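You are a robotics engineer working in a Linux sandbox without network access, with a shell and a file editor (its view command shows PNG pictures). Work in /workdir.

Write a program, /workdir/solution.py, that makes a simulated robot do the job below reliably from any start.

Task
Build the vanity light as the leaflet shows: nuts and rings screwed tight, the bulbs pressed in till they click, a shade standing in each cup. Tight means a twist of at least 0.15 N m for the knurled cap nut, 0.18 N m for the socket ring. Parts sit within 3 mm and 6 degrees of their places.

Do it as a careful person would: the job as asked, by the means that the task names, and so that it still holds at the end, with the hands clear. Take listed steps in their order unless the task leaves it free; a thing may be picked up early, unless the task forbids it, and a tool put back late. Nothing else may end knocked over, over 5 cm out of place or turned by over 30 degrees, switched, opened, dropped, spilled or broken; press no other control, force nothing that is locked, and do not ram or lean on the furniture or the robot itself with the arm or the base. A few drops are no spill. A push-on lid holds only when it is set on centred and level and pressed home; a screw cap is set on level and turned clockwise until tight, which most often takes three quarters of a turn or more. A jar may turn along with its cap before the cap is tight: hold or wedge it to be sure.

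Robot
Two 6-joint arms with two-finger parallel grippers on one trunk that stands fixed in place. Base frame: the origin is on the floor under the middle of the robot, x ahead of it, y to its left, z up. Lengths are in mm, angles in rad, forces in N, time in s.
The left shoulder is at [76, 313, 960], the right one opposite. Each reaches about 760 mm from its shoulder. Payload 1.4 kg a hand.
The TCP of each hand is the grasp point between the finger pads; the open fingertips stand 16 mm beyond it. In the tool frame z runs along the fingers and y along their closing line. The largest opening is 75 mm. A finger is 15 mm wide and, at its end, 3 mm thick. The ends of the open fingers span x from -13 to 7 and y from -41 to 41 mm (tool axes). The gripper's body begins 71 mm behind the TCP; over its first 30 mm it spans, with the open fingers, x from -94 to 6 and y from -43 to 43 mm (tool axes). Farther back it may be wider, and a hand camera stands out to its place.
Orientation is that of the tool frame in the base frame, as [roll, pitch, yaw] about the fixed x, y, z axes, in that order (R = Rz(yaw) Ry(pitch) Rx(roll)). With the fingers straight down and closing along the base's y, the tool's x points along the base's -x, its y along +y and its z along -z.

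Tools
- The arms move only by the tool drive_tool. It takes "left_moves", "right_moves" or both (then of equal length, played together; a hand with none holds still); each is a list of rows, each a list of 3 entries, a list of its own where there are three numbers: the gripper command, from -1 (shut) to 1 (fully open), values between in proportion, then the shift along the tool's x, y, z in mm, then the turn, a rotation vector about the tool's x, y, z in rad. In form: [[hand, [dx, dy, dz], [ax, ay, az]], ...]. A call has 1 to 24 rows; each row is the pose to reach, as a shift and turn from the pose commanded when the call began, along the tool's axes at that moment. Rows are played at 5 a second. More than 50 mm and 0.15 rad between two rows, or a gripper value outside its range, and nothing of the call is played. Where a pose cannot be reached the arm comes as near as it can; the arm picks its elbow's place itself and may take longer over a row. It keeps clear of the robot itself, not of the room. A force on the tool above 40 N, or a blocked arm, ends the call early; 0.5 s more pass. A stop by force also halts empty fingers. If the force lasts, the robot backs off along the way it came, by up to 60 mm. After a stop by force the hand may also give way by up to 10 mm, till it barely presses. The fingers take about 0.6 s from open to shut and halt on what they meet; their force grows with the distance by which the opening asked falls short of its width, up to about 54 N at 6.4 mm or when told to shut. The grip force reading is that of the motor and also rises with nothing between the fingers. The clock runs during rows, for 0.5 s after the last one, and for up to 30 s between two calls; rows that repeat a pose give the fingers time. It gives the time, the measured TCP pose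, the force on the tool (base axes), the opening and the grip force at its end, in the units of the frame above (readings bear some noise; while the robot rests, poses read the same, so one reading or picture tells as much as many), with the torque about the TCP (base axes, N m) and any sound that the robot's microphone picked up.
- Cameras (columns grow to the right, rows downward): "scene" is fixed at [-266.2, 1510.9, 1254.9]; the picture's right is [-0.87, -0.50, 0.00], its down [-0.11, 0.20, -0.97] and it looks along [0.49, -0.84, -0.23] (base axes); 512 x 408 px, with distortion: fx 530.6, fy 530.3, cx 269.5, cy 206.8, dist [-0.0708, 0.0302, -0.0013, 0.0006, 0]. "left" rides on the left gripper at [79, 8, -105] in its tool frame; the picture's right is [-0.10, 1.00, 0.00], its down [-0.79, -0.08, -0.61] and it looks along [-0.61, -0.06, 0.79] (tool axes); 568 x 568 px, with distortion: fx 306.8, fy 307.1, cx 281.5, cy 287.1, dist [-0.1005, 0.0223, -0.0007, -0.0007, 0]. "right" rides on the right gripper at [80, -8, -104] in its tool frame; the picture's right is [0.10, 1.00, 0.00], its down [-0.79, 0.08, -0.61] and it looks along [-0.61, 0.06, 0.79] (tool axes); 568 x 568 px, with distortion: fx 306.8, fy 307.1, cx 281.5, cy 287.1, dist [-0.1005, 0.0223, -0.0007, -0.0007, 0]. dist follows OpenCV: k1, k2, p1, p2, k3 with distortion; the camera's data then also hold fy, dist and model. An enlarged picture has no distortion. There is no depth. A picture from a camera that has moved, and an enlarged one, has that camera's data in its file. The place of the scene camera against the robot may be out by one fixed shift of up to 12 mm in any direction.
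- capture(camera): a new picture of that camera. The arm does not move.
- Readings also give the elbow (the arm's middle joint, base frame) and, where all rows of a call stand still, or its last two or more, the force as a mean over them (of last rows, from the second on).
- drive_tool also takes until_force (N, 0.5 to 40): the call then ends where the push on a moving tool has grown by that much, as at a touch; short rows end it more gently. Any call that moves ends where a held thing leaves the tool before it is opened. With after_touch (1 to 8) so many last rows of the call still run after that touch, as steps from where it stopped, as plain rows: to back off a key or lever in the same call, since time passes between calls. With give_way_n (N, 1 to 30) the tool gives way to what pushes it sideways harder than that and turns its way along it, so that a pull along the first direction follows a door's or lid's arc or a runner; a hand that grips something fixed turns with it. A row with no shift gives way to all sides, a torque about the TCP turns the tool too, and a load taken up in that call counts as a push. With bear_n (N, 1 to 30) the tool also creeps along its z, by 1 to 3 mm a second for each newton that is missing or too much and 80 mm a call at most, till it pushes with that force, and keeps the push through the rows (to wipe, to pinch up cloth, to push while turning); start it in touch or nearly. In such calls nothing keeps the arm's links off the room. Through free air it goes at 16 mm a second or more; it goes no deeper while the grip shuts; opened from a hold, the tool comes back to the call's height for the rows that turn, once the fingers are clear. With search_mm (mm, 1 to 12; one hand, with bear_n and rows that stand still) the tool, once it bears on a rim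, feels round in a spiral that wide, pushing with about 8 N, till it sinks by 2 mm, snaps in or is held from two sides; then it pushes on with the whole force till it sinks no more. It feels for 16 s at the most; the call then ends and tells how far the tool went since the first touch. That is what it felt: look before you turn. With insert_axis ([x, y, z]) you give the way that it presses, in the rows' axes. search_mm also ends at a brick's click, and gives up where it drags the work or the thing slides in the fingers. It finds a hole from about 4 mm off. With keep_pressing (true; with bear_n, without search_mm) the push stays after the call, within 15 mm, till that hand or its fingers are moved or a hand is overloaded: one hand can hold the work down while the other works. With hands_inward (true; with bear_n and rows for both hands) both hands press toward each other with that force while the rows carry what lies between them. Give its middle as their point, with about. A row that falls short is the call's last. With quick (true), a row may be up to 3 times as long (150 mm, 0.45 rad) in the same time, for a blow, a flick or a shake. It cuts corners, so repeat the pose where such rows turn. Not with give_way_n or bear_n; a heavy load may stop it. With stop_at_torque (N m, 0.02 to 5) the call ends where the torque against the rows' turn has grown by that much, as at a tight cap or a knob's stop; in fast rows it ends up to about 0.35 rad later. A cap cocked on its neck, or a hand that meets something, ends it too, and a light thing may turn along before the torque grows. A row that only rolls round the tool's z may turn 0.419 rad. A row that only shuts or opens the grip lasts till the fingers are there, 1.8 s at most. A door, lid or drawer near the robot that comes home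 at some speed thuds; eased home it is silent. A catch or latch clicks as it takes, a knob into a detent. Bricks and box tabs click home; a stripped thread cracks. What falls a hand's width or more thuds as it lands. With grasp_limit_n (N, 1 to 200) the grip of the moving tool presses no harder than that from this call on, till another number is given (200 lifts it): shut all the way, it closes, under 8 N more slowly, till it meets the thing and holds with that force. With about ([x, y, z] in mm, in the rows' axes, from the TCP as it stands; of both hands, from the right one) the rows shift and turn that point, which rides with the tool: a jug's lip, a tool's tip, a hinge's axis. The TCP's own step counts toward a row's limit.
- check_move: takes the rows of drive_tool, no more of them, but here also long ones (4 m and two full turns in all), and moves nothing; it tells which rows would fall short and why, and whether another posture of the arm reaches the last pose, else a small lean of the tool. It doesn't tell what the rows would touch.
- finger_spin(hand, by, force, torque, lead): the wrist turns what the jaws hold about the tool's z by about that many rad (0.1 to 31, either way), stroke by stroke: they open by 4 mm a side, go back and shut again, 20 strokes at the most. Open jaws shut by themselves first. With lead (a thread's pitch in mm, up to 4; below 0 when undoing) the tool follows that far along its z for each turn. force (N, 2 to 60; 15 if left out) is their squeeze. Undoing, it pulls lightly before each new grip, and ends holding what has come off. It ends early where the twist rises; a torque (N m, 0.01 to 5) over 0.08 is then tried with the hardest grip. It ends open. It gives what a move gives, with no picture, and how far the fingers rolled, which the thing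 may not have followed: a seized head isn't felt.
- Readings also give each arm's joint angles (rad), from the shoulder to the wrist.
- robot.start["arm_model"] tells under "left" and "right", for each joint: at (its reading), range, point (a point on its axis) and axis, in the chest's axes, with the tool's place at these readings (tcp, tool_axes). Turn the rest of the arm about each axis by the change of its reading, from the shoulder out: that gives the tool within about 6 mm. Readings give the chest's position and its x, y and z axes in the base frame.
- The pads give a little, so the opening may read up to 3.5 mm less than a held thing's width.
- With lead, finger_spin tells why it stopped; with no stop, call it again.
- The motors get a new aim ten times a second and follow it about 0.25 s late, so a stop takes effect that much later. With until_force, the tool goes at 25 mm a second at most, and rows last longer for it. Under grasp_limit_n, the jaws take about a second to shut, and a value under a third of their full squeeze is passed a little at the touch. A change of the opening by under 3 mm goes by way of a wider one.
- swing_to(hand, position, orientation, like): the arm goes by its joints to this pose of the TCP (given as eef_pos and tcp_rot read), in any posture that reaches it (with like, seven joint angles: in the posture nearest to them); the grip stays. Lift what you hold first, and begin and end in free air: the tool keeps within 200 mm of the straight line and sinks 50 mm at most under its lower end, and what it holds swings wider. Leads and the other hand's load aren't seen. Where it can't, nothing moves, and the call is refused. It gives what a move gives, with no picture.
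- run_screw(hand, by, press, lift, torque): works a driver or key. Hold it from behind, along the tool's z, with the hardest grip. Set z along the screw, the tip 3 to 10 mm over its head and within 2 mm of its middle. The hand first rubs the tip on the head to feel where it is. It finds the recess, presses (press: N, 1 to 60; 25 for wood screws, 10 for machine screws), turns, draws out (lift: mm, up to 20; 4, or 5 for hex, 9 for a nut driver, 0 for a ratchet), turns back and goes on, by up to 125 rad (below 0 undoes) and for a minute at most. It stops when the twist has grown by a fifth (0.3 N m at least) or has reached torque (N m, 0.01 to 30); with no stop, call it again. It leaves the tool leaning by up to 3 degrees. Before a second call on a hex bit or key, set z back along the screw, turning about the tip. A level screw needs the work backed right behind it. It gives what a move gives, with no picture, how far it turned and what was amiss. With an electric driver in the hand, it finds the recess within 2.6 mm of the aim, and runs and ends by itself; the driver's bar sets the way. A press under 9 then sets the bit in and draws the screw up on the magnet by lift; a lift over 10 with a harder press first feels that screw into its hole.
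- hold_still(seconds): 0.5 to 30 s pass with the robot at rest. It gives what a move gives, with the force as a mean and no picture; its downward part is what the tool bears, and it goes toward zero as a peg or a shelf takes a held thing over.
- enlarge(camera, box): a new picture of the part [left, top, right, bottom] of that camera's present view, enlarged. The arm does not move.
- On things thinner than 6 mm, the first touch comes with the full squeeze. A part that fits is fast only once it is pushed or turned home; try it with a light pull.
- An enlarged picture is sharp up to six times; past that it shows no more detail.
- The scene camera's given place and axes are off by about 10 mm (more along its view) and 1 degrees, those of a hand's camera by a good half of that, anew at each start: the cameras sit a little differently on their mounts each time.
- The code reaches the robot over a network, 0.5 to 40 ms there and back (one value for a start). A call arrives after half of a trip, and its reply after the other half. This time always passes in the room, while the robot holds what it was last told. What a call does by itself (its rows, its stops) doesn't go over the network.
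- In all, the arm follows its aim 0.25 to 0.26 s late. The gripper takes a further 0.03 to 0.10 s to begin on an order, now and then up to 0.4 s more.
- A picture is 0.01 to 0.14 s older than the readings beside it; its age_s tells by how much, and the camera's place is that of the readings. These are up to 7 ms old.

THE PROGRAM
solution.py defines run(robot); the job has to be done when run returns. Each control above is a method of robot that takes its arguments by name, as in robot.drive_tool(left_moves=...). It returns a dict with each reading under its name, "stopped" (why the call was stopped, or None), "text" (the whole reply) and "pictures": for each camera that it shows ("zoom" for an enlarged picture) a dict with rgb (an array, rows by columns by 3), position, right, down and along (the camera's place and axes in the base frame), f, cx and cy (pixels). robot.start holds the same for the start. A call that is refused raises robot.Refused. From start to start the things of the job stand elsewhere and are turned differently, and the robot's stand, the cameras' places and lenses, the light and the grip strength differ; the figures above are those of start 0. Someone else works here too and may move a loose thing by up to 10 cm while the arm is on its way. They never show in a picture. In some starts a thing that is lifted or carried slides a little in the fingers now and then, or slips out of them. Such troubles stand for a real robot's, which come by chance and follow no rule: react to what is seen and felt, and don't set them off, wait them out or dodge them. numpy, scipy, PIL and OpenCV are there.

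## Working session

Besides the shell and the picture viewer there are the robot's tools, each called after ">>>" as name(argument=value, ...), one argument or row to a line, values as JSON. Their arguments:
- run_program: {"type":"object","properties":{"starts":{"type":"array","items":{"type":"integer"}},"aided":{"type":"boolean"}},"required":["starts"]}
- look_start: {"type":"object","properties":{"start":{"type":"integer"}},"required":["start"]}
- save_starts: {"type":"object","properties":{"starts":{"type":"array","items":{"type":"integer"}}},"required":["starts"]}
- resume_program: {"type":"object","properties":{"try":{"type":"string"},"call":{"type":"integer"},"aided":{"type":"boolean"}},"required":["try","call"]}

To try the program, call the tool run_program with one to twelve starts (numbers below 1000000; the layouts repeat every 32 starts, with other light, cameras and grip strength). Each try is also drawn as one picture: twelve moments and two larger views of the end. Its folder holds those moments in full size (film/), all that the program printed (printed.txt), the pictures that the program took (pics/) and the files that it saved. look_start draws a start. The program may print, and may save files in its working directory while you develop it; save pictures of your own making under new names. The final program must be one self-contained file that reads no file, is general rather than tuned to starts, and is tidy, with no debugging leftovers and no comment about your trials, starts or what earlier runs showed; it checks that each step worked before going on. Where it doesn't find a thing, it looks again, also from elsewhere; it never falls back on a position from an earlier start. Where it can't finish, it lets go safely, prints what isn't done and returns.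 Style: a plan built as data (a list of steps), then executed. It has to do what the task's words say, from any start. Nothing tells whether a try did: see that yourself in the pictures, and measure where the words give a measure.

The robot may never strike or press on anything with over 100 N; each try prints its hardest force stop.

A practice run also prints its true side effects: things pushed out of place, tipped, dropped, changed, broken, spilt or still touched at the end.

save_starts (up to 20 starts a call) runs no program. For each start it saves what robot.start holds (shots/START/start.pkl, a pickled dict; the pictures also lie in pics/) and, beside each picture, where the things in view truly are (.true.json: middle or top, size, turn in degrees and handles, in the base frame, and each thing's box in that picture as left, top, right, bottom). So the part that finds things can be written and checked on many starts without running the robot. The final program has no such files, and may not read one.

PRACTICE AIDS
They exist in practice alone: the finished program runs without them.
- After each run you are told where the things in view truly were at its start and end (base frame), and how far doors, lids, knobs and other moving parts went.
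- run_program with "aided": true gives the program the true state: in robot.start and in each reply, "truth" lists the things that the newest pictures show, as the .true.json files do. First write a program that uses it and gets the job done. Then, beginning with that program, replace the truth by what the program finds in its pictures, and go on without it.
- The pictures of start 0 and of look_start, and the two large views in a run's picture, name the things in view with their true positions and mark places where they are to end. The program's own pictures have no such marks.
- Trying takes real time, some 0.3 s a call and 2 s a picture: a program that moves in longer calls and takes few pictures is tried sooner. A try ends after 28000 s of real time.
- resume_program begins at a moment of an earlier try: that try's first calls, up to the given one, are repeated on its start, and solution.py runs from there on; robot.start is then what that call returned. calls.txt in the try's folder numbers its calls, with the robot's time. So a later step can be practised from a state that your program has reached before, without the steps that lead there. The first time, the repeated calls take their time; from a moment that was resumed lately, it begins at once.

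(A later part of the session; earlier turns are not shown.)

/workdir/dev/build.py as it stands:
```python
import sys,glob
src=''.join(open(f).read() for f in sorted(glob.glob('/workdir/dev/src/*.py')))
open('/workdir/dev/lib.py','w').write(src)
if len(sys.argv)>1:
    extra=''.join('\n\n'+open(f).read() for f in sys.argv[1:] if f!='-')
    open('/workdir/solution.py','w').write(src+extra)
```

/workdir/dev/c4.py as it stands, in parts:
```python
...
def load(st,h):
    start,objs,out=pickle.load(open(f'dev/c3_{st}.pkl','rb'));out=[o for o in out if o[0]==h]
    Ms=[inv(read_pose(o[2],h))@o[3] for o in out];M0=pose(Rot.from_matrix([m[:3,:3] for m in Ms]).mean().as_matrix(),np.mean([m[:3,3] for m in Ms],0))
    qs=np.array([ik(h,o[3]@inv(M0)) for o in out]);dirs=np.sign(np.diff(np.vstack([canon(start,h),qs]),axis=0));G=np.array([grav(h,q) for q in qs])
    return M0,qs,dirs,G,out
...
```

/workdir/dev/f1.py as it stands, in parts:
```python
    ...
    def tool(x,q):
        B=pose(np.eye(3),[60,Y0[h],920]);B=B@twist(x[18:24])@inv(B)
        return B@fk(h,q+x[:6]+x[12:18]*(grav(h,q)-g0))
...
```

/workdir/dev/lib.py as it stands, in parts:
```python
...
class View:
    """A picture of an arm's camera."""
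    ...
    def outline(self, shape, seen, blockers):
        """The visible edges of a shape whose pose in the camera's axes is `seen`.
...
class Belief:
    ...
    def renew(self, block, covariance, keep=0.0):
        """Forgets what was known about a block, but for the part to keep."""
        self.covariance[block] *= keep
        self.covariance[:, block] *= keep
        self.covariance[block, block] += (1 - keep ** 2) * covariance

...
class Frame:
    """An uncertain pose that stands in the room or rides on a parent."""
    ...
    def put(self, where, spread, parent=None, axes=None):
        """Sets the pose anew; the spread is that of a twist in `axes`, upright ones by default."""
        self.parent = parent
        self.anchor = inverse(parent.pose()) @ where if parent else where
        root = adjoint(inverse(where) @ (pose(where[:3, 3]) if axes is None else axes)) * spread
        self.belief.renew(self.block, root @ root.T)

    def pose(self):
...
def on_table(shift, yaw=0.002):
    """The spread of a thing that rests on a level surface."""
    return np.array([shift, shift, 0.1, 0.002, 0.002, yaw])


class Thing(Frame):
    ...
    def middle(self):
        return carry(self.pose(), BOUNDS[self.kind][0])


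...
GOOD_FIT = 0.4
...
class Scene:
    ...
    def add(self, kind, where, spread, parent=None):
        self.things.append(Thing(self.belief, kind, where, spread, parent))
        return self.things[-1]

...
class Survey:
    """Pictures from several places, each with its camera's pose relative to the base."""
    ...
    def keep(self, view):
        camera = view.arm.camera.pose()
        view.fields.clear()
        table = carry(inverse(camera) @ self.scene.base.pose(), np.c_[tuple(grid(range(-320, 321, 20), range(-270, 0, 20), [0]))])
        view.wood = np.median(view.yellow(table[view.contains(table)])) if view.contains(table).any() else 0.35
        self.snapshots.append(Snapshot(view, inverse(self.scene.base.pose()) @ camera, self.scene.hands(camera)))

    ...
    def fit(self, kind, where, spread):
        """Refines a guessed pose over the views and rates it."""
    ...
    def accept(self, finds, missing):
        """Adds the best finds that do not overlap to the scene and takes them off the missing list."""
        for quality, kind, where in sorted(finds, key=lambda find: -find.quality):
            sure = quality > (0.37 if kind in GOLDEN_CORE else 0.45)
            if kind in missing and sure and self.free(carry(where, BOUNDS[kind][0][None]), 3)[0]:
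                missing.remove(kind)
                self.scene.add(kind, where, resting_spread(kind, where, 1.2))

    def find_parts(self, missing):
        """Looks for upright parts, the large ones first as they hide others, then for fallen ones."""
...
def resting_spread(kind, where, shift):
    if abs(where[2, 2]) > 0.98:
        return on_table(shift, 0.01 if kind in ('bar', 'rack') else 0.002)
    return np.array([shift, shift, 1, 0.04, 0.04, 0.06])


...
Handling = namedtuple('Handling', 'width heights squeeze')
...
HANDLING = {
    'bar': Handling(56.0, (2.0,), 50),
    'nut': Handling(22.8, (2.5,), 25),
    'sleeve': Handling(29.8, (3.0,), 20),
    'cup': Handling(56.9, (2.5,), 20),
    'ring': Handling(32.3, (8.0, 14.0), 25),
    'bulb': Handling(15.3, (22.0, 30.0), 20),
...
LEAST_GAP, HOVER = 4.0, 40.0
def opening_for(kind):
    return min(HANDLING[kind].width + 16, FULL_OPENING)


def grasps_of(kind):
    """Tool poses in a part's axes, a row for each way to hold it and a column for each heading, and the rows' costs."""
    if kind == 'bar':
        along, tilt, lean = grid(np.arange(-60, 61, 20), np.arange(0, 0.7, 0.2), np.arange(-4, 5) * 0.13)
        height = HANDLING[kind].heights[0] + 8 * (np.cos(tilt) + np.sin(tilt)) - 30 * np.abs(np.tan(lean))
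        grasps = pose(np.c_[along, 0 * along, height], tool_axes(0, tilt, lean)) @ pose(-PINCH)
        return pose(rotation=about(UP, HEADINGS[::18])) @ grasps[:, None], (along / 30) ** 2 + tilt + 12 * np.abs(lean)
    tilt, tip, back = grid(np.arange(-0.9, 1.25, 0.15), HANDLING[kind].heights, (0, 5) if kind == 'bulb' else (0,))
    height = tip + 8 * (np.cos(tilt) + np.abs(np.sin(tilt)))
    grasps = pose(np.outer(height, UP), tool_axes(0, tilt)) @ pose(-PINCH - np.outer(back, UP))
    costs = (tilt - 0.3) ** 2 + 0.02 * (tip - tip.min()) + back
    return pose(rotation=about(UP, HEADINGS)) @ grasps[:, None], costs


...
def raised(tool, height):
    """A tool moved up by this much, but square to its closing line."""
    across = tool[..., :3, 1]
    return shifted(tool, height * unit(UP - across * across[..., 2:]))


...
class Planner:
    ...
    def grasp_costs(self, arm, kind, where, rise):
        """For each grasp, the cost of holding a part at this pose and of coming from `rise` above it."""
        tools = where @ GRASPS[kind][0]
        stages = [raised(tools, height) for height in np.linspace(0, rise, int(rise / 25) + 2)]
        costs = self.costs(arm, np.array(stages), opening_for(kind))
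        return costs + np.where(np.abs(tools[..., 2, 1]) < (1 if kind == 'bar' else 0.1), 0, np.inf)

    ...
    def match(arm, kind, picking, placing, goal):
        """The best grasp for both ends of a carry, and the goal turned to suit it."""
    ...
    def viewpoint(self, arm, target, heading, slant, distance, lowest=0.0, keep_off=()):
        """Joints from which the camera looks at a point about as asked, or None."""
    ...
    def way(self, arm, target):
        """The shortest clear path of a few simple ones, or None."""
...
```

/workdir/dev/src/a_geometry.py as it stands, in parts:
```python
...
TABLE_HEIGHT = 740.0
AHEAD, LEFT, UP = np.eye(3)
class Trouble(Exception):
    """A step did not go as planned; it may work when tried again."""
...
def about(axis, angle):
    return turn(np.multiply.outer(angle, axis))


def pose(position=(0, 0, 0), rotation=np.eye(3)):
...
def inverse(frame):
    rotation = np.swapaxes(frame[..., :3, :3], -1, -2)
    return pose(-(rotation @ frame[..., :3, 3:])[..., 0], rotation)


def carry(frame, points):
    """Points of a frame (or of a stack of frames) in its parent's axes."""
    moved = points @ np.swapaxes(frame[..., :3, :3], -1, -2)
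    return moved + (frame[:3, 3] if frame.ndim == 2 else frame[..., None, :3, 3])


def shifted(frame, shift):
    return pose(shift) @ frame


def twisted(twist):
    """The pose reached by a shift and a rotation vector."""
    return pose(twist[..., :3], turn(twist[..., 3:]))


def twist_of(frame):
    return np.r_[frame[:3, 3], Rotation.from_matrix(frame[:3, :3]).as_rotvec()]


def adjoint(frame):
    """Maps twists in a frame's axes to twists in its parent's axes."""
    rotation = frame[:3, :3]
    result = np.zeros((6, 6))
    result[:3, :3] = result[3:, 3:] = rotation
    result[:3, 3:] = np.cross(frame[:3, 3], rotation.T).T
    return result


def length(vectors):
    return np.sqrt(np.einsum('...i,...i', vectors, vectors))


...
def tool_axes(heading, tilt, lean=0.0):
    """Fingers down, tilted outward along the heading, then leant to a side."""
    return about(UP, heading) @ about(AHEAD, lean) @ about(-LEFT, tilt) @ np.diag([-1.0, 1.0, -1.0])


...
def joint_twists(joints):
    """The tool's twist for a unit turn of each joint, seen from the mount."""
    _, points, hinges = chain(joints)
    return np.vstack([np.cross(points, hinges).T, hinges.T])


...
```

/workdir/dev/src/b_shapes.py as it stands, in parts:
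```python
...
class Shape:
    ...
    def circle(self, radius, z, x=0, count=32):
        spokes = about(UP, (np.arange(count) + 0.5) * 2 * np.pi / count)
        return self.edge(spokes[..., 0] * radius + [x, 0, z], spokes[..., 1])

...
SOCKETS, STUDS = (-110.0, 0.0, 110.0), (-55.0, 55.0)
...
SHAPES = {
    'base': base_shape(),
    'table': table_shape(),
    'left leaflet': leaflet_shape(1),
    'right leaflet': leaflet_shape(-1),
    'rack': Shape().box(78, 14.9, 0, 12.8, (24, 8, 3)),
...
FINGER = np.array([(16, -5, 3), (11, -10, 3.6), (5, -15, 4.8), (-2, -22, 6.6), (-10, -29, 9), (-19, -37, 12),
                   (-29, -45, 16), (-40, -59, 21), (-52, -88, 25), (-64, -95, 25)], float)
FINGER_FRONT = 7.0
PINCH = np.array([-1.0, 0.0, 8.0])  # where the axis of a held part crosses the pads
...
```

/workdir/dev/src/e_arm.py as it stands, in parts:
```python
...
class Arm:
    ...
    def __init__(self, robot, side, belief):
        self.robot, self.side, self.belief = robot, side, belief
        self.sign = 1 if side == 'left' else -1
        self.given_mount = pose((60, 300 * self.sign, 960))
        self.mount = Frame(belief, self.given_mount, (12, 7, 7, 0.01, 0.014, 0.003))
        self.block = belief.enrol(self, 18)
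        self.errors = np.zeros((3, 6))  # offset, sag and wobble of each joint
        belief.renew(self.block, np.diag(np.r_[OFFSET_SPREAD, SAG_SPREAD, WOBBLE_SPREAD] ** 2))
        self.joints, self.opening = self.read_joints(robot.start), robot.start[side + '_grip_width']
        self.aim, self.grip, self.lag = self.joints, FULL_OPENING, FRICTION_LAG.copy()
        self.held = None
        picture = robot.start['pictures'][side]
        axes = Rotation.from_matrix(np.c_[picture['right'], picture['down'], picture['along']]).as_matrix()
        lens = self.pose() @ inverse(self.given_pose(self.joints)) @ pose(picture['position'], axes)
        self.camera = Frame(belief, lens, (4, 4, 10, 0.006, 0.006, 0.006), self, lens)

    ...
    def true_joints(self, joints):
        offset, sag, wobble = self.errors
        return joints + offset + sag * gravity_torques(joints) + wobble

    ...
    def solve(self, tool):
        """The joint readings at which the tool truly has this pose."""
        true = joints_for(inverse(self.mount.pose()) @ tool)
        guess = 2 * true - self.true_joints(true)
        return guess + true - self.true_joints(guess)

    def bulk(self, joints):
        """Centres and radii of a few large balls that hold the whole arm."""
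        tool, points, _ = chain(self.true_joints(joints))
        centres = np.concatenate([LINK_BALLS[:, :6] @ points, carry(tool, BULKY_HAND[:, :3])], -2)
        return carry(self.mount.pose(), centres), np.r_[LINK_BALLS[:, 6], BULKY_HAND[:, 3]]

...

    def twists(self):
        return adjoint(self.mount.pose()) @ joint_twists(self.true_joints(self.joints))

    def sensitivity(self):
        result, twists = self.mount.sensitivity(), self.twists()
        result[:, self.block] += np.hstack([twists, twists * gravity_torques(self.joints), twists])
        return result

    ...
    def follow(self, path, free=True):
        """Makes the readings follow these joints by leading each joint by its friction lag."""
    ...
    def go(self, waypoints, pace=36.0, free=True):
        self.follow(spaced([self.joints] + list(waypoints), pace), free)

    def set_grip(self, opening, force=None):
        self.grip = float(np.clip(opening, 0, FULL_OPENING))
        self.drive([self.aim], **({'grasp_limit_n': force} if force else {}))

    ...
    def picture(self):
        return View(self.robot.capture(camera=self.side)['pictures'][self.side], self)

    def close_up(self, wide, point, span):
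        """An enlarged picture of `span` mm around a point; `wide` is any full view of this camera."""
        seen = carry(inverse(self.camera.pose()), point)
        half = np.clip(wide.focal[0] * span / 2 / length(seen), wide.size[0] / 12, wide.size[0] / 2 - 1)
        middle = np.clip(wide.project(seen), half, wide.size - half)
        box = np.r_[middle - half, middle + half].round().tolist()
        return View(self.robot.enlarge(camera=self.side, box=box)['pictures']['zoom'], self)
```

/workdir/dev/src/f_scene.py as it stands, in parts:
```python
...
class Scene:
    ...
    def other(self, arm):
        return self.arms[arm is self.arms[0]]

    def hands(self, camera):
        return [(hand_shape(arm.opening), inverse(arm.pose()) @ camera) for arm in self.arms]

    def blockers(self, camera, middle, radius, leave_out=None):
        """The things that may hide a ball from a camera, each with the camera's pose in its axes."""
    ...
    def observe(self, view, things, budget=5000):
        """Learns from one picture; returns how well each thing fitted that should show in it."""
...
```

```bash
cd /workdir; cat > dev/ed.py <<'E'
def sub(f,a,b):
    f=f if '/' in f else __import__('glob').glob(f'/workdir/dev/src/{f}_*.py')[0]
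    s=open(f).read();assert s.count(a)==1,(f,a,s.count(a));open(f,'w').write(s.replace(a,b))
def between(f,a,b,new):
    f=f if '/' in f else __import__('glob').glob(f'/workdir/dev/src/{f}_*.py')[0]
    s=open(f).read();assert s.count(a)==1,(f,a,s.count(a));i=s.index(a);j=s.index(b,i+len(a)) if b else len(s);open(f,'w').write(s[:i]+new+s[j:])
E
cd dev; python3 - <<'E'
from ed import *
sub('h',"'ring': Handling(32.3, (8.0, 14.0), 25)","'ring': Handling(32.3, (8.0, 15.5), 25)")
sub('h',"""        height = HANDLING[kind].heights[0] + 8 * (np.cos(tilt) + np.sin(tilt)) - 30""","""        height = HANDLING[kind].heights[0] + fingertip_drop(tilt) - 30""")
sub('h',"""    height = tip + 8 * (np.cos(tilt) + np.abs(np.sin(tilt)))
""","""    height = tip + fingertip_drop(tilt)
""")
sub('h','''def grasps_of(kind):''','''def fingertip_drop(tilt):
    """How far the fingertips reach below the pinch."""
    corners = np.array([(FINGER_FRONT, 0, FINGER[0, 0]), (FINGER[0, 1], 0, FINGER[0, 0])]) - PINCH
    return -(tool_axes(0, tilt)[..., 2, :] @ corners.T).min(-1)


def grasps_of(kind):''')
sub('d','''        root = adjoint(inverse(where) @ (pose(where[:3, 3]) if axes is None else axes)) * spread
        self.belief.renew(self.block, root @ root.T)
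''','''        self.belief.renew(self.block, np.zeros((6, 6)))
        self.loosen(spread, axes)

    def loosen(self, spread, axes=None):
        where = self.pose()
        root = adjoint(inverse(where) @ (pose(where[:3, 3]) if axes is None else axes)) * spread
        self.belief.covariance[self.block, self.block] += root @ root.T
''')
sub('e','''    def twists(self):
        return adjoint(self.mount.pose()) @ joint_twists(self.true_joints(self.joints))
''','''    def twists(self, joints):
        return adjoint(self.mount.pose()) @ joint_twists(self.true_joints(joints))

    def trimmed(self, riding, wanted, tolerances, leeway):
        """Joints that bring a frame riding on the tool near a pose; each joint moves only by about its leeway."""
        joints = self.joints
        for _ in range(3):
            at = self.pose(joints) @ riding
            slopes = adjoint(pose(-at[:3, 3])) @ self.twists(joints) / np.c_[tolerances]
            gone = slopes @ (joints - self.joints) + difference(wanted, at) / tolerances
            slopes = slopes * leeway
            joints = self.joints + leeway * np.linalg.solve(slopes.T @ slopes + np.eye(6), slopes.T @ gone)
        return joints
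''')
sub('e',"self.mount.sensitivity(), self.twists()","self.mount.sensitivity(), self.twists(self.joints)")
sub('a','''def adjoint(frame):''','''def difference(wanted, actual):
    """The shift and the rotation vector, in the parent's axes, from one pose to another."""
    return twist_of(pose(wanted[:3, 3] - actual[:3, 3], wanted[:3, :3] @ actual[:3, :3].T))


def adjoint(frame):''')
sub('e','''    def set_grip(self''','''    def glide(self, tool, pace=10.0, free=True):
        """Goes straight to a tool pose."""
        start = self.pose()
        step = twist_of(inverse(start) @ tool)
        self.go(self.solve(start @ twisted(np.outer(np.linspace(0, 1, 5)[1:], step))), pace, free)

    def set_grip(self''')
sub('e',"""        self.camera = Frame(belief, lens""","""        self.wide = View(picture, self)
        self.camera = Frame(belief, lens""")
sub('e','''    def close_up(self, wide, point, span):
        """An enlarged picture of `span` mm around a point; `wide` is any full view of this camera."""
        seen = carry(inverse(self.camera.pose()), point)
''','''    def close_up(self, point, span):
        """An enlarged picture of `span` mm around a point."""
        seen, wide = carry(inverse(self.camera.pose()), point), self.wide
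''')
sub('g',"self.scene.add(kind, where, resting_spread(kind, where, 1.2))","self.scene.add(kind, where, resting_spread(kind, where, 1.2), self.scene.base)")
E
cat > src/i_skills.py <<'E'


# --------------------------------------------------------------------------
# The worker: looking round, fetching parts and fitting them
# --------------------------------------------------------------------------

# Places to look at, ahead of and beside the base's middle, with the heading, slant and distance of the look.
LOOKS = [(-60, 0, -0.5, 0.7, 450), (-40, 30, -1.3, 0.5, 380), (-50, 60, 0.1, 0.45, 330), (-20, -20, -0.8, 0.85, 300),
         (-170, 40, 0.45, 0.25, 330), (-150, 230, 0, 0.25, 340), (70, 260, 0, 0.65, 370), (-70, 260, -1.3, 0.5, 360),
         (-10, 200, -0.7, 0.45, 330)]
# The fixtures: where to expect each from the base's middle, its turn, and how far off that may be.
FIXTURES = [('table', (-280, 0, 0), 0, on_table(8, 0.01)),
            ('left leaflet', (55, 195, 0), 0, np.array([12, 12, 0.1, 0.002, 0.04, 0.005])),
            ('right leaflet', (55, -195, 0), 0, np.array([12, 12, 0.1, 0.002, 0.04, 0.005])),
            ('rack', (-90, 0, 0), -np.pi / 2, on_table(10, 0.03)),
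            ('bar', (-220, 0, 0), -np.pi / 2, on_table(25, 0.05))]
SMOOTH_JOINTS = np.array([1, 0, 0, 1, 1, 1]) * 0.1  # the shoulder and the elbow stick and then jump
ALL_BUT_ELBOW = np.array([1, 1, 0, 1, 1, 1]) * 0.1
GRIP_PLAY = np.array([1.0, 0.1, 1.0, 0.005, 0.03, 0.005])  # how a part can move between the pads


class Worker:
    def __init__(self, robot):
        self.scene = Scene(robot)
        self.planner = Planner(self.scene)
        self.scene.base = self.scene.add('base', pose((560, -40, TABLE_HEIGHT), about(UP, -np.pi / 2)), on_table(55, 0.03))
        self.fixtures = [self.scene.add(kind, self.beside_base(place, yaw), on_table(1), self.scene.base)
                         for kind, place, yaw, _ in FIXTURES]
        self.scene.table = self.fixtures[0]

    def beside_base(self, place, yaw=0.0):
        return self.scene.base.pose() @ pose(rotation=about(UP, np.pi / 2)) @ pose(place, about(UP, yaw))

    # Getting about

    def park(self, arm):
        path = self.planner.way(arm, arm.solve(pose((300, 450 * arm.sign, 1020), tool_axes(0, 0.2))))
        if path is None:
            raise Trouble(f'the {arm.side} arm has no clear way out')
        arm.go(path)

    def travel(self, arm, joints):
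        path = self.planner.way(arm, joints)
        if path is None:
            self.park(self.scene.other(arm))
            path = self.planner.way(arm, joints)
        if path is None:
            raise Trouble(f'the {arm.side} arm has no clear way')
        arm.go(path)

    # Looking

    def look_round(self):
        survey = Survey(self.scene)
        for arm in self.scene.arms:
            for ahead, aside, heading, slant, distance in LOOKS:
                target = self.beside_base((ahead, aside * arm.sign, 0))[:3, 3]
                joints = self.planner.viewpoint(arm, target, heading * arm.sign, slant, distance, TABLE_HEIGHT + 160)
                if joints is not None:
                    self.travel(arm, joints)
                    view = arm.picture()
                    self.scene.observe(view, [self.scene.base], 40000)
                    survey.keep(view)
            self.park(arm)
        return survey

    def find_everything(self, missing):
        survey = self.look_round()
        self.fit_fixtures(survey)
        survey.find_parts(missing)
        self.fit_fixtures(survey)

    def fit_fixtures(self, survey):
        for thing, (kind, place, yaw, spread) in zip(self.fixtures, FIXTURES):
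            self.scene.things.remove(thing)
            find = survey.fit(kind, self.beside_base(place, yaw), spread)
            self.scene.things.append(thing)
            if find.quality > 0.3:
                thing.put(find.where, resting_spread(kind, find.where, 1), self.scene.base)

    def watch(self, watcher, point, postures):
        """Brings one arm's camera to where it sees a point from another side than the busy arm does."""
        busy = self.scene.other(watcher)
        sight = point - (busy.pose(postures[-1]) @ busy.camera.anchor)[:3, 3]
        heading = -watcher.sign * np.clip(1.3 - busy.sign * -np.arctan2(sight[1], sight[0]), 0.6, 1.2)
        joints = self.planner.viewpoint(watcher, point, heading, 0.95, 290, TABLE_HEIGHT + 120,
                                        [busy.bulk(posture) for posture in postures])
        if joints is None:
            self.park(watcher)
        else:
            self.travel(watcher, joints)

    def inspect(self, arm, part, play=0.2):
        """Measures a carried part against the base with both cameras."""
        part.loosen(play * GRIP_PLAY, arm.pose() @ pose(PINCH))
        things = [self.scene.base] + [thing for thing in self.scene.things if thing.fitted] + [part]
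        fits = []
        for eye in (arm, self.scene.other(arm)):
            view = eye.close_up(part.pose()[:3, 3], max(100, 2.2 * part.radius))
            fits.append(self.scene.observe(view, things).get(part, 0))
        return max(fits)

    # Handling

    def settle(self, arm, tool):
        """Removes what is left of the pinch's error after a move."""
        for _ in range(4):
            miss = difference(tool @ pose(PINCH), arm.pose() @ pose(PINCH))
            if abs(miss[2]) < 1 and abs(miss[:3] @ tool[:3, 1]) < 0.8 and length(miss[:3]) < 2.5:
                return
            tolerances = [0.5, 0.5, 0.25, 0.02, 0.02, 0.02]
            joints = arm.trimmed(pose(PINCH), tool @ pose(PINCH), tolerances, SMOOTH_JOINTS)
            if length(difference(tool @ pose(PINCH), arm.pose(joints) @ pose(PINCH))[:3]) > 2:
                joints = arm.solve(tool)
            arm.follow([joints], free=False)

    def pick(self, arm, part, grasp):
        handling = HANDLING[part.kind]
        arm.grip = opening_for(part.kind)
        self.travel(arm, arm.solve(raised(part.pose() @ grasp, HOVER)))
        self.scene.observe(arm.picture(), self.scene.things)
        for height in (HOVER, 0):
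            part.loosen(resting_spread(part.kind, part.pose(), 1))
            view = arm.close_up(part.middle(), max(70, 2.6 * part.radius))
            if self.scene.observe(view, [part]).get(part, 0) < GOOD_FIT:
                raise Trouble(f'the {part.kind} is not where it was')
            if height:
                arm.glide(part.pose() @ grasp)
        self.settle(arm, part.pose() @ grasp)
        arm.set_grip(0, handling.squeeze)
        if abs(arm.opening - handling.width + 1) > 4:
            raise Trouble(f'the fingers missed the {part.kind}')
        self.take_over(arm, part)
        arm.glide(raised(arm.pose(), HOVER), 14)

    @staticmethod
    def take_over(arm, part):
        """Notes that a part now rides on the hand, centred between the pads."""
        pinch = arm.pose() @ pose(PINCH)
        gripped = carry(inverse(part.pose()), pinch[:3, 3]) * ([1, 0, 1] if part.kind == 'bar' else UP)
        off_centre = carry(inverse(pinch) @ part.pose(), gripped)[1]
        part.put(shifted(part.pose(), -off_centre * pinch[:3, 1]), [1.5, 0.3, 1.5, 0.02, 0.04, 0.03], arm, pinch)
        arm.held = part

    def let_go(self, arm, rise):
        part, arm.held = arm.held, None
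        part.put(part.pose(), [1, 1, 1, 0.02, 0.02, 0.02], self.scene.base)
        arm.set_grip(opening_for(part.kind))
        arm.glide(raised(arm.pose(), rise), 14)

    def line_up(self, arm, part, mouth):
        """Aims a carried part so that lowering the shoulder takes it through the mouth, a pose on the base."""
        tolerances = [0.1, 0.1, 0.1, 0.02, 0.02, 0.02]
        if part.kind == 'bar':
            tolerances[3], tolerances[5] = 0.004, 0.001
        for _ in range(5):
            self.inspect(arm, part)
            wanted = self.scene.base.pose() @ mouth
            joints = arm.trimmed(part.anchor, wanted, tolerances, ALL_BUT_ELBOW)
            lowered = arm.trimmed(part.anchor, wanted, [9, 9, 0.1, 9, 9, 9], ALL_BUT_ELBOW - SMOOTH_JOINTS)
            miss = difference(wanted, arm.pose(lowered) @ part.anchor)
            self.report('line up', miss, part.pose()[2, 3] - wanted[2, 3])
            if length(miss[:2]) + (110 if part.kind == 'bar' else 0) * abs(miss[5]) < 0.3:
                break
            arm.follow([np.where(SMOOTH_JOINTS, joints, arm.joints)], free=False)

    def report(self, *what):
        pass

    def sink(self, arm, depth):
        """Lowers the hand with the shoulder alone."""
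        slope = (adjoint(pose(-arm.pose()[:3, 3])) @ arm.twists(arm.joints))[2, 1]
        arm.follow(arm.joints - np.outer(np.linspace(0, depth, 4)[1:] / slope, np.eye(6)[1]), free=False)

    def over(self, arm, place, height):
        """The tool pose that holds the carried part this high over a pose on the base."""
        return shifted(self.scene.base.pose() @ place, height * UP) @ inverse(arm.held.anchor)

    def thread_on(self, arm, part, mouth):
        self.travel(arm, arm.solve(self.over(arm, mouth, 18)))
        self.inspect(arm, part, 3)
        arm.glide(self.over(arm, mouth, 5), 5)
        self.line_up(arm, part, mouth)
        self.sink(arm, (inverse(mouth) @ part_on_base(self.scene, part))[2, 3] + 6)
        self.inspect(arm, part)
        self.report('entered', twist_of(inverse(mouth) @ part_on_base(self.scene, part)))


def part_on_base(scene, part):
    return inverse(scene.base.pose()) @ part.pose()
E
cat > harness.py <<'E'
# ---------------- development harness ----------------
import pickle,io,os,time,traceback,json
np.set_printoptions(precision=2,suppress=True,linewidth=200,sign=' ')
DEV=dict(calls=0,t=0,pics=0,robot=None,overlays=True)
def say(*a):
    with open('log.txt','a') as f: print('%4d %6.1f'%(DEV['calls'],DEV['t']),*[('%.2f'%x if isinstance(x,float) else x) for x in a],file=f)
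def tw(v): return np.r_[v[:3],np.degrees(v[3:])]
class Proxy:
    def __init__(s,r): s.start=r.start;s.Refused=r.Refused
    def __reduce__(s): return (get_proxy,())
    def __getattr__(s,name):
        def call(**k):
            try: r=getattr(DEV['robot'],name)(**k)
            except s.Refused as e: say('REFUSED',name,str(e)[:300]);raise
            finally: DEV['calls']+=1
            DEV['t']=r.get('t',DEV['t']);DEV['last']=r
            if r.get('truth'): DEV['truth']=r['truth']
            extra=[l for l in r.get('text','').split('\n') if l and not l.startswith(('t:','left_','right_','chest')) and name not in('capture','enlarge')]
            if extra or r.get('stopped'): say('  TEXT',name,r.get('stopped'),' | '.join(extra)[:400])
            return r
        return call
def get_proxy(): return DEV['proxy']
def overlay(s,view,things,cam=None):
    cam=view.arm.camera.pose();hands=s.hands(cam);im=view.rgb.copy()
    for t in things:
        o=view.outline(t.shape,inverse(cam)@t.pose(),s.blockers(cam,t.middle(),t.radius,t)+hands)
        for p in o.pixels: cv2.circle(im,tuple(np.int32(p*16)),16,(0,255,0) if t.kind!='base' else (0,120,255),-1,cv2.LINE_AA,4)
    return im
def wrap(cls,name,after=None,before=None):
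    if not hasattr(cls,name): return
    f=getattr(cls,name);static=isinstance(cls.__dict__.get(name),staticmethod)
    def g(*a,**k):
        m=before(*a,**k) if before else None
        try: r=f(*a,**k)
        except Trouble as e:
            if not getattr(e,'told',0): say('TROUBLE in',name,e);e.told=1
            raise
        if after: after(r,m,*a,**k)
        return r
    setattr(cls,name,staticmethod(g) if static else g)
def _obs(r,m,s,view,things,*a,**k):
    say('  see',view.arm.side[0],'wide' if view.distortion.any() else 'zoom',' '.join('%s%.2f'%(t.kind[:3],q) for t,q in r.items()))
    if DEV['overlays']:
        os.makedirs('ov',exist_ok=True);cv2.imwrite('ov/%04d.jpg'%DEV['calls'],overlay(s,view,things)[...,::-1],[1,88])
wrap(Scene,'observe',_obs)
def _fol(r,m,arm,path,*a,**k):
    T=arm.pose();W=arm.pose(np.array(path[-1]))
    say('  mv',arm.side[0],len(path),'at',T[:3,3].round(0),'asked',((path[-1]-m)*1e3).round(0),'err',((arm.joints-path[-1])*1e3).round(0),(T-W)[:3,3].round(1),'lag',((arm.aim-arm.joints)*1e3).round(0),'F',arm.reply[arm.side+'_contact_force'],'w',arm.opening)
wrap(Arm,'follow',_fol,lambda arm,*a,**k:arm.joints.copy())
wrap(Arm,'set_grip',lambda r,m,arm,*a,**k:say('  grip',arm.side[0],a,arm.opening,arm.reply[arm.side+'_finger_force']))
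def brief(x):
    if isinstance(x,Arm): return x.side
    if isinstance(x,Thing): return '%s(%d,%d,%d)'%(x.kind,*x.pose()[:3,3])
    if isinstance(x,(int,float,str)): return str(x)[:12]
    if hasattr(x,'kind'): return x.kind
    return ''
for _n in [n for n,f in Worker.__dict__.items() if callable(f) and n[0]!='_' and n not in('report','over','beside_base','travel','inspect','height_of','loose')]:
    wrap(Worker,_n,None,lambda *a,_n=_n,**k:say(_n,' '.join(brief(x) for x in a[1:])))
Worker.report=lambda s,*a:say('  >>',*[tw(x) if isinstance(x,np.ndarray) and x.shape==(6,) else x for x in a])
class Loader(pickle.Unpickler):
    def find_class(s,module,name):
        if module=='DEVMAIN': return globals()[name]
        return super().find_class(module,name)
import sys,types
_m=sys.modules['DEVMAIN']=types.ModuleType('DEVMAIN')
for _k,_v in list(globals().items()):
    if (isinstance(_v,type) and _v.__module__==Worker.__module__) or _k=='get_proxy': _v.__module__='DEVMAIN';setattr(_m,_k,_v)
class Saver(pickle.Pickler):
    def persistent_id(s,o): return next((k for k,v in SHAPES.items() if v is o),None) if isinstance(o,Shape) else None
Loader.persistent_load=lambda s,k:SHAPES[k]
def checkpoint(w,tag,**extra):
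    os.makedirs('cp',exist_ok=True);Saver(open('cp/%d.pkl'%DEV['calls'],'wb')).dump((DEV['calls'],w,extra));say('CHECKPOINT',tag,'cpu %.0f'%time.process_time())
def begin(robot,resume=None):
    DEV['robot']=robot;DEV['proxy']=Proxy(robot)
    if resume:
        DEV['calls'],w,extra=Loader(open(resume,'rb')).load();return w,extra
    return Worker(DEV['proxy']),{}
def guarded(f):
    def run(robot):
        try: f(robot)
        except Exception: say(traceback.format_exc());print(traceback.format_exc()[-600:])
    return run
E
cat > x1.py <<'E'
GOALS=[('bar',(0,),29.1,91.4),('nut',STUDS,37.9,49.5),('sleeve',SOCKETS,37.9,91.4),('cup',SOCKETS,57.6,91.4),('ring',SOCKETS,61.4,91.4),('bulb',SOCKETS,79.1,91.4),('shade',SOCKETS,61.4,133)]
def choose(w,kind,xs,seat,entry):
    s,P=w.scene,w.planner;parts=[t for t in s.things if t.kind==kind and not t.fitted]
    pk={(a,p):P.grasp_costs(a,kind,p.pose(),HOVER) for a in s.arms for p in parts}
    pl={(a,x):P.grasp_costs(a,kind,s.base.pose()@pose([x,0,seat+(8 if kind=='bar' else 0)]),entry-seat+12) for a in s.arms for x in xs}
    c,p,x=min([(P.match(a,kind,pk[a,p],pl[a,x],pose([x,0,seat])),p,x) for a in s.arms for p in parts for x in xs],key=lambda o:o[0].cost)
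    say('choice',kind,c.arm.side,x,c.cost,'tilt',np.degrees(np.arctan2(-c.grasp[2,0],-c.grasp[2,2])),c.grasp[:3,3]);return c,p,x
def fetch(w,kind,xs,seat,entry):
    c,p,x=choose(w,kind,xs,seat,entry);arm=c.arm;mouth=shifted(c.goal,(entry-seat)*UP);B=w.scene.base.pose()
    w.watch(w.scene.other(arm),(B@mouth)[:3,3],[arm.solve(p.pose()@c.grasp),arm.solve(B@mouth@c.grasp)])
    w.pick(arm,p,c.grasp);checkpoint(w,'picked',arm=arm,mouth=mouth,goal=c.goal)
    w.thread_on(arm,p,mouth);checkpoint(w,'entered',arm=arm,mouth=mouth,goal=c.goal)
    return arm,p,c.goal,x
E
cat > x2.py <<'E'
@guarded
def run(robot):
    w,_=begin(robot)
    missing=['nut']*2+['sleeve','cup','ring','bulb','shade']*3
    w.find_everything(missing);say('missing',missing,[brief(t) for t in w.scene.things]);checkpoint(w,'surveyed')
    arm,p,goal,x=fetch(w,*GOALS[0])
    arm.glide(w.over(arm,goal,-1),6,False);w.inspect(arm,p);w.report('seated',twist_of(inverse(goal)@part_on_base(w.scene,p)))
    w.let_go(arm,65);p.put(w.scene.base.pose()@goal,on_table(.5),w.scene.base);p.fitted=True;checkpoint(w,'bar')
    arm,p,goal,x=fetch(w,*GOALS[1])
E
python3 build.py harness.py x1.py x2.py; python3 -c "
import sys;sys.path.insert(0,'/workdir');import solution"
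```

```text
(no output)
```

>>> run_program(
  starts=[1,2],
  aided=true,
)

```text
start 1: the program ran to its end; ended at 101 s after 52 calls; force stops 0; side effects: none; picture: runs/010_start1/film.png
truly, at the start (base frame, mm): cover bar middle [272.0, 16.0, 744.0], turned -90.0 degrees; stem sleeve middle [303.0, 248.0, 750.0], turned -79.0 degrees; shade cup middle [349.0, 80.0, 748.0], turned 5.0 degrees; opal shade middle [266.0, -196.0, 782.0], turned -173.0 degrees; stem sleeve middle [354.0, 321.0, 750.0], turned 68.0 degrees; shade cup middle [432.0, 359.0, 748.0], turned 128.0 degrees; opal shade middle [471.0, -213.0, 782.0], turned -65.0 degrees; stem sleeve middle [512.0, 359.0, 750.0], turned 170.0 degrees; shade cup middle [621.0, 361.0, 748.0], turned 26.0 degrees; opal shade middle [708.0, -204.0, 782.0], turned -106.0 degrees; knurled cap nut middle [362.0, 203.0, 749.0], turned 1.0 degrees; knurled cap nut middle [346.0, -48.0, 749.0], turned -6.0 degrees; socket ring middle [433.0, 41.0, 753.0], turned -122.0 degrees; capsule bulb middle [237.0, 226.0, 766.0], turned 110.0 degrees; socket ring middle [411.0, -35.0, 753.0], turned 119.0 degrees; capsule bulb middle [247.0, 287.0, 766.0], turned -65.0 degrees
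truly, at the end (base frame, mm): cover bar middle [272.0, 16.0, 744.0], turned -90.0 degrees; stem sleeve middle [303.0, 248.0, 750.0], turned -79.0 degrees; shade cup middle [349.0, 80.0, 748.0], turned 5.0 degrees; opal shade middle [266.0, -196.0, 782.0], turned -173.0 degrees; stem sleeve middle [354.0, 321.0, 750.0], turned 68.0 degrees; shade cup middle [432.0, 359.0, 748.0], turned 128.0 degrees; opal shade middle [471.0, -213.0, 782.0], turned -65.0 degrees; stem sleeve middle [512.0, 359.0, 750.0], turned 170.0 degrees; shade cup middle [621.0, 361.0, 748.0], turned 26.0 degrees; knurled cap nut middle [362.0, 203.0, 749.0], turned 1.0 degrees; knurled cap nut middle [346.0, -48.0, 749.0], turned -6.0 degrees; socket ring middle [433.0, 41.0, 753.0], turned -122.0 degrees; capsule bulb middle [237.0, 226.0, 766.0], turned 110.0 degrees; socket ring middle [411.0, -35.0, 753.0], turned 119.0 degrees; capsule bulb middle [247.0, 287.0, 766.0], turned -65.0 degrees; socket ring middle [366.0, -215.0, 753.0], turned -77.0 degrees
Traceback (most recent call last):
  File "solution.py", line 1516, in run
    try: f(robot)
         ~^^^^^^^
  File "solution.py", line 1541, in run
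    arm,p,goal,x=fetch(w,*GOALS[0])
                 ~~~~~^^^^^^^^^^^^^
  File "solution.py", line 1531, in fetch
    w.pick(arm,p,c.grasp);checkpoint(w,'picked',arm=arm,mouth=mouth,goal=c.goal)
    ~~~~~~^^^^^^^^^^^^^^^
  File "solution.py", line 1470, in g
    try: r=f(*a,**k)
           ~^^^^^^^^
  File "solution.py", line 1376, in pick
    raise Trouble(f'the fingers missed the {part.kind}')
DEVMAIN.Trouble: the fingers missed the bar

start 2: the program ran to its end; ended at 136 s after 83 calls; force stops 0; side effects: none; picture: runs/010_start2/film.png
truly, at the start (base frame, mm): cover bar middle [311.0, -72.0, 744.0], turned -90.0 degrees; stem sleeve middle [464.0, 122.0, 750.0], turned -61.0 degrees; shade cup middle [336.0, 181.0, 748.0], turned -73.0 degrees; opal shade middle [354.0, -361.0, 782.0], turned 110.0 degrees; stem sleeve middle [423.0, 180.0, 750.0], turned 51.0 degrees; shade cup middle [490.0, 229.0, 748.0], turned 176.0 degrees; opal shade middle [405.0, -282.0, 782.0], turned 171.0 degrees; stem sleeve middle [397.0, -34.0, 750.0], turned -32.0 degrees; shade cup middle [557.0, 145.0, 748.0], turned -96.0 degrees; opal shade middle [692.0, -353.0, 782.0], turned 151.0 degrees; knurled cap nut middle [379.0, 59.0, 749.0], turned 126.0 degrees; knurled cap nut middle [510.0, -293.0, 749.0], turned 124.0 degrees; socket ring middle [455.0, -187.0, 753.0], turned 102.0 degrees; capsule bulb middle [344.0, -298.0, 766.0], turned -115.0 degrees; socket ring middle [390.0, -199.0, 753.0], turned -172.0 degrees; capsule bulb middle [297.0, -300.0, 766.0], turned -137.0 degrees
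truly, at the end (base frame, mm): cover bar middle [540.0, -79.0, 774.0], turned -90.0 degrees; stem sleeve middle [464.0, 122.0, 750.0], turned -61.0 degrees; shade cup middle [336.0, 181.0, 748.0], turned -73.0 degrees; opal shade middle [354.0, -361.0, 782.0], turned 110.0 degrees; stem sleeve middle [423.0, 180.0, 750.0], turned 51.0 degrees; shade cup middle [490.0, 229.0, 748.0], turned 176.0 degrees; opal shade middle [405.0, -282.0, 782.0], turned 171.0 degrees; stem sleeve middle [397.0, -34.0, 750.0], turned -32.0 degrees; shade cup middle [557.0, 145.0, 748.0], turned -96.0 degrees; opal shade middle [692.0, -353.0, 782.0], turned 151.0 degrees; knurled cap nut middle [379.0, 59.0, 749.0], turned 126.0 degrees; knurled cap nut middle [504.0, -289.0, 749.0], turned 127.0 degrees; socket ring middle [455.0, -187.0, 753.0], turned 102.0 degrees; capsule bulb middle [344.0, -298.0, 766.0], turned -115.0 degrees; socket ring middle [390.0, -199.0, 753.0], turned -172.0 degrees; capsule bulb middle [297.0, -300.0, 766.0], turned -137.0 degrees
825, in go
    self.follow(spaced([self.joints] + list(waypoints), pace), free)
    ~~~~~~~~~~~^^^^^^^^^^^^^^^^^^^^^^^^^^^^^^^^^^^^^^^^^^^^^^^^^^^^^
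  File "solution.py", line 1470, in g
    try: r=f(*a,**k)
           ~^^^^^^^^
  File "solution.py", line 819, in follow
    self.drive(aims + aims[-1:])
    ~~~~~~~~~~^^^^^^^^^^^^^^^^^^
  File "solution.py", line 808, in drive
    raise Trouble(f'the {self.side} arm was stopped: {reply["stopped"]}')
DEVMAIN.Trouble: the right arm was stopped: stopped in row 5 (right hand): the held thing left the tool; the commanded pose is now the measured one
```

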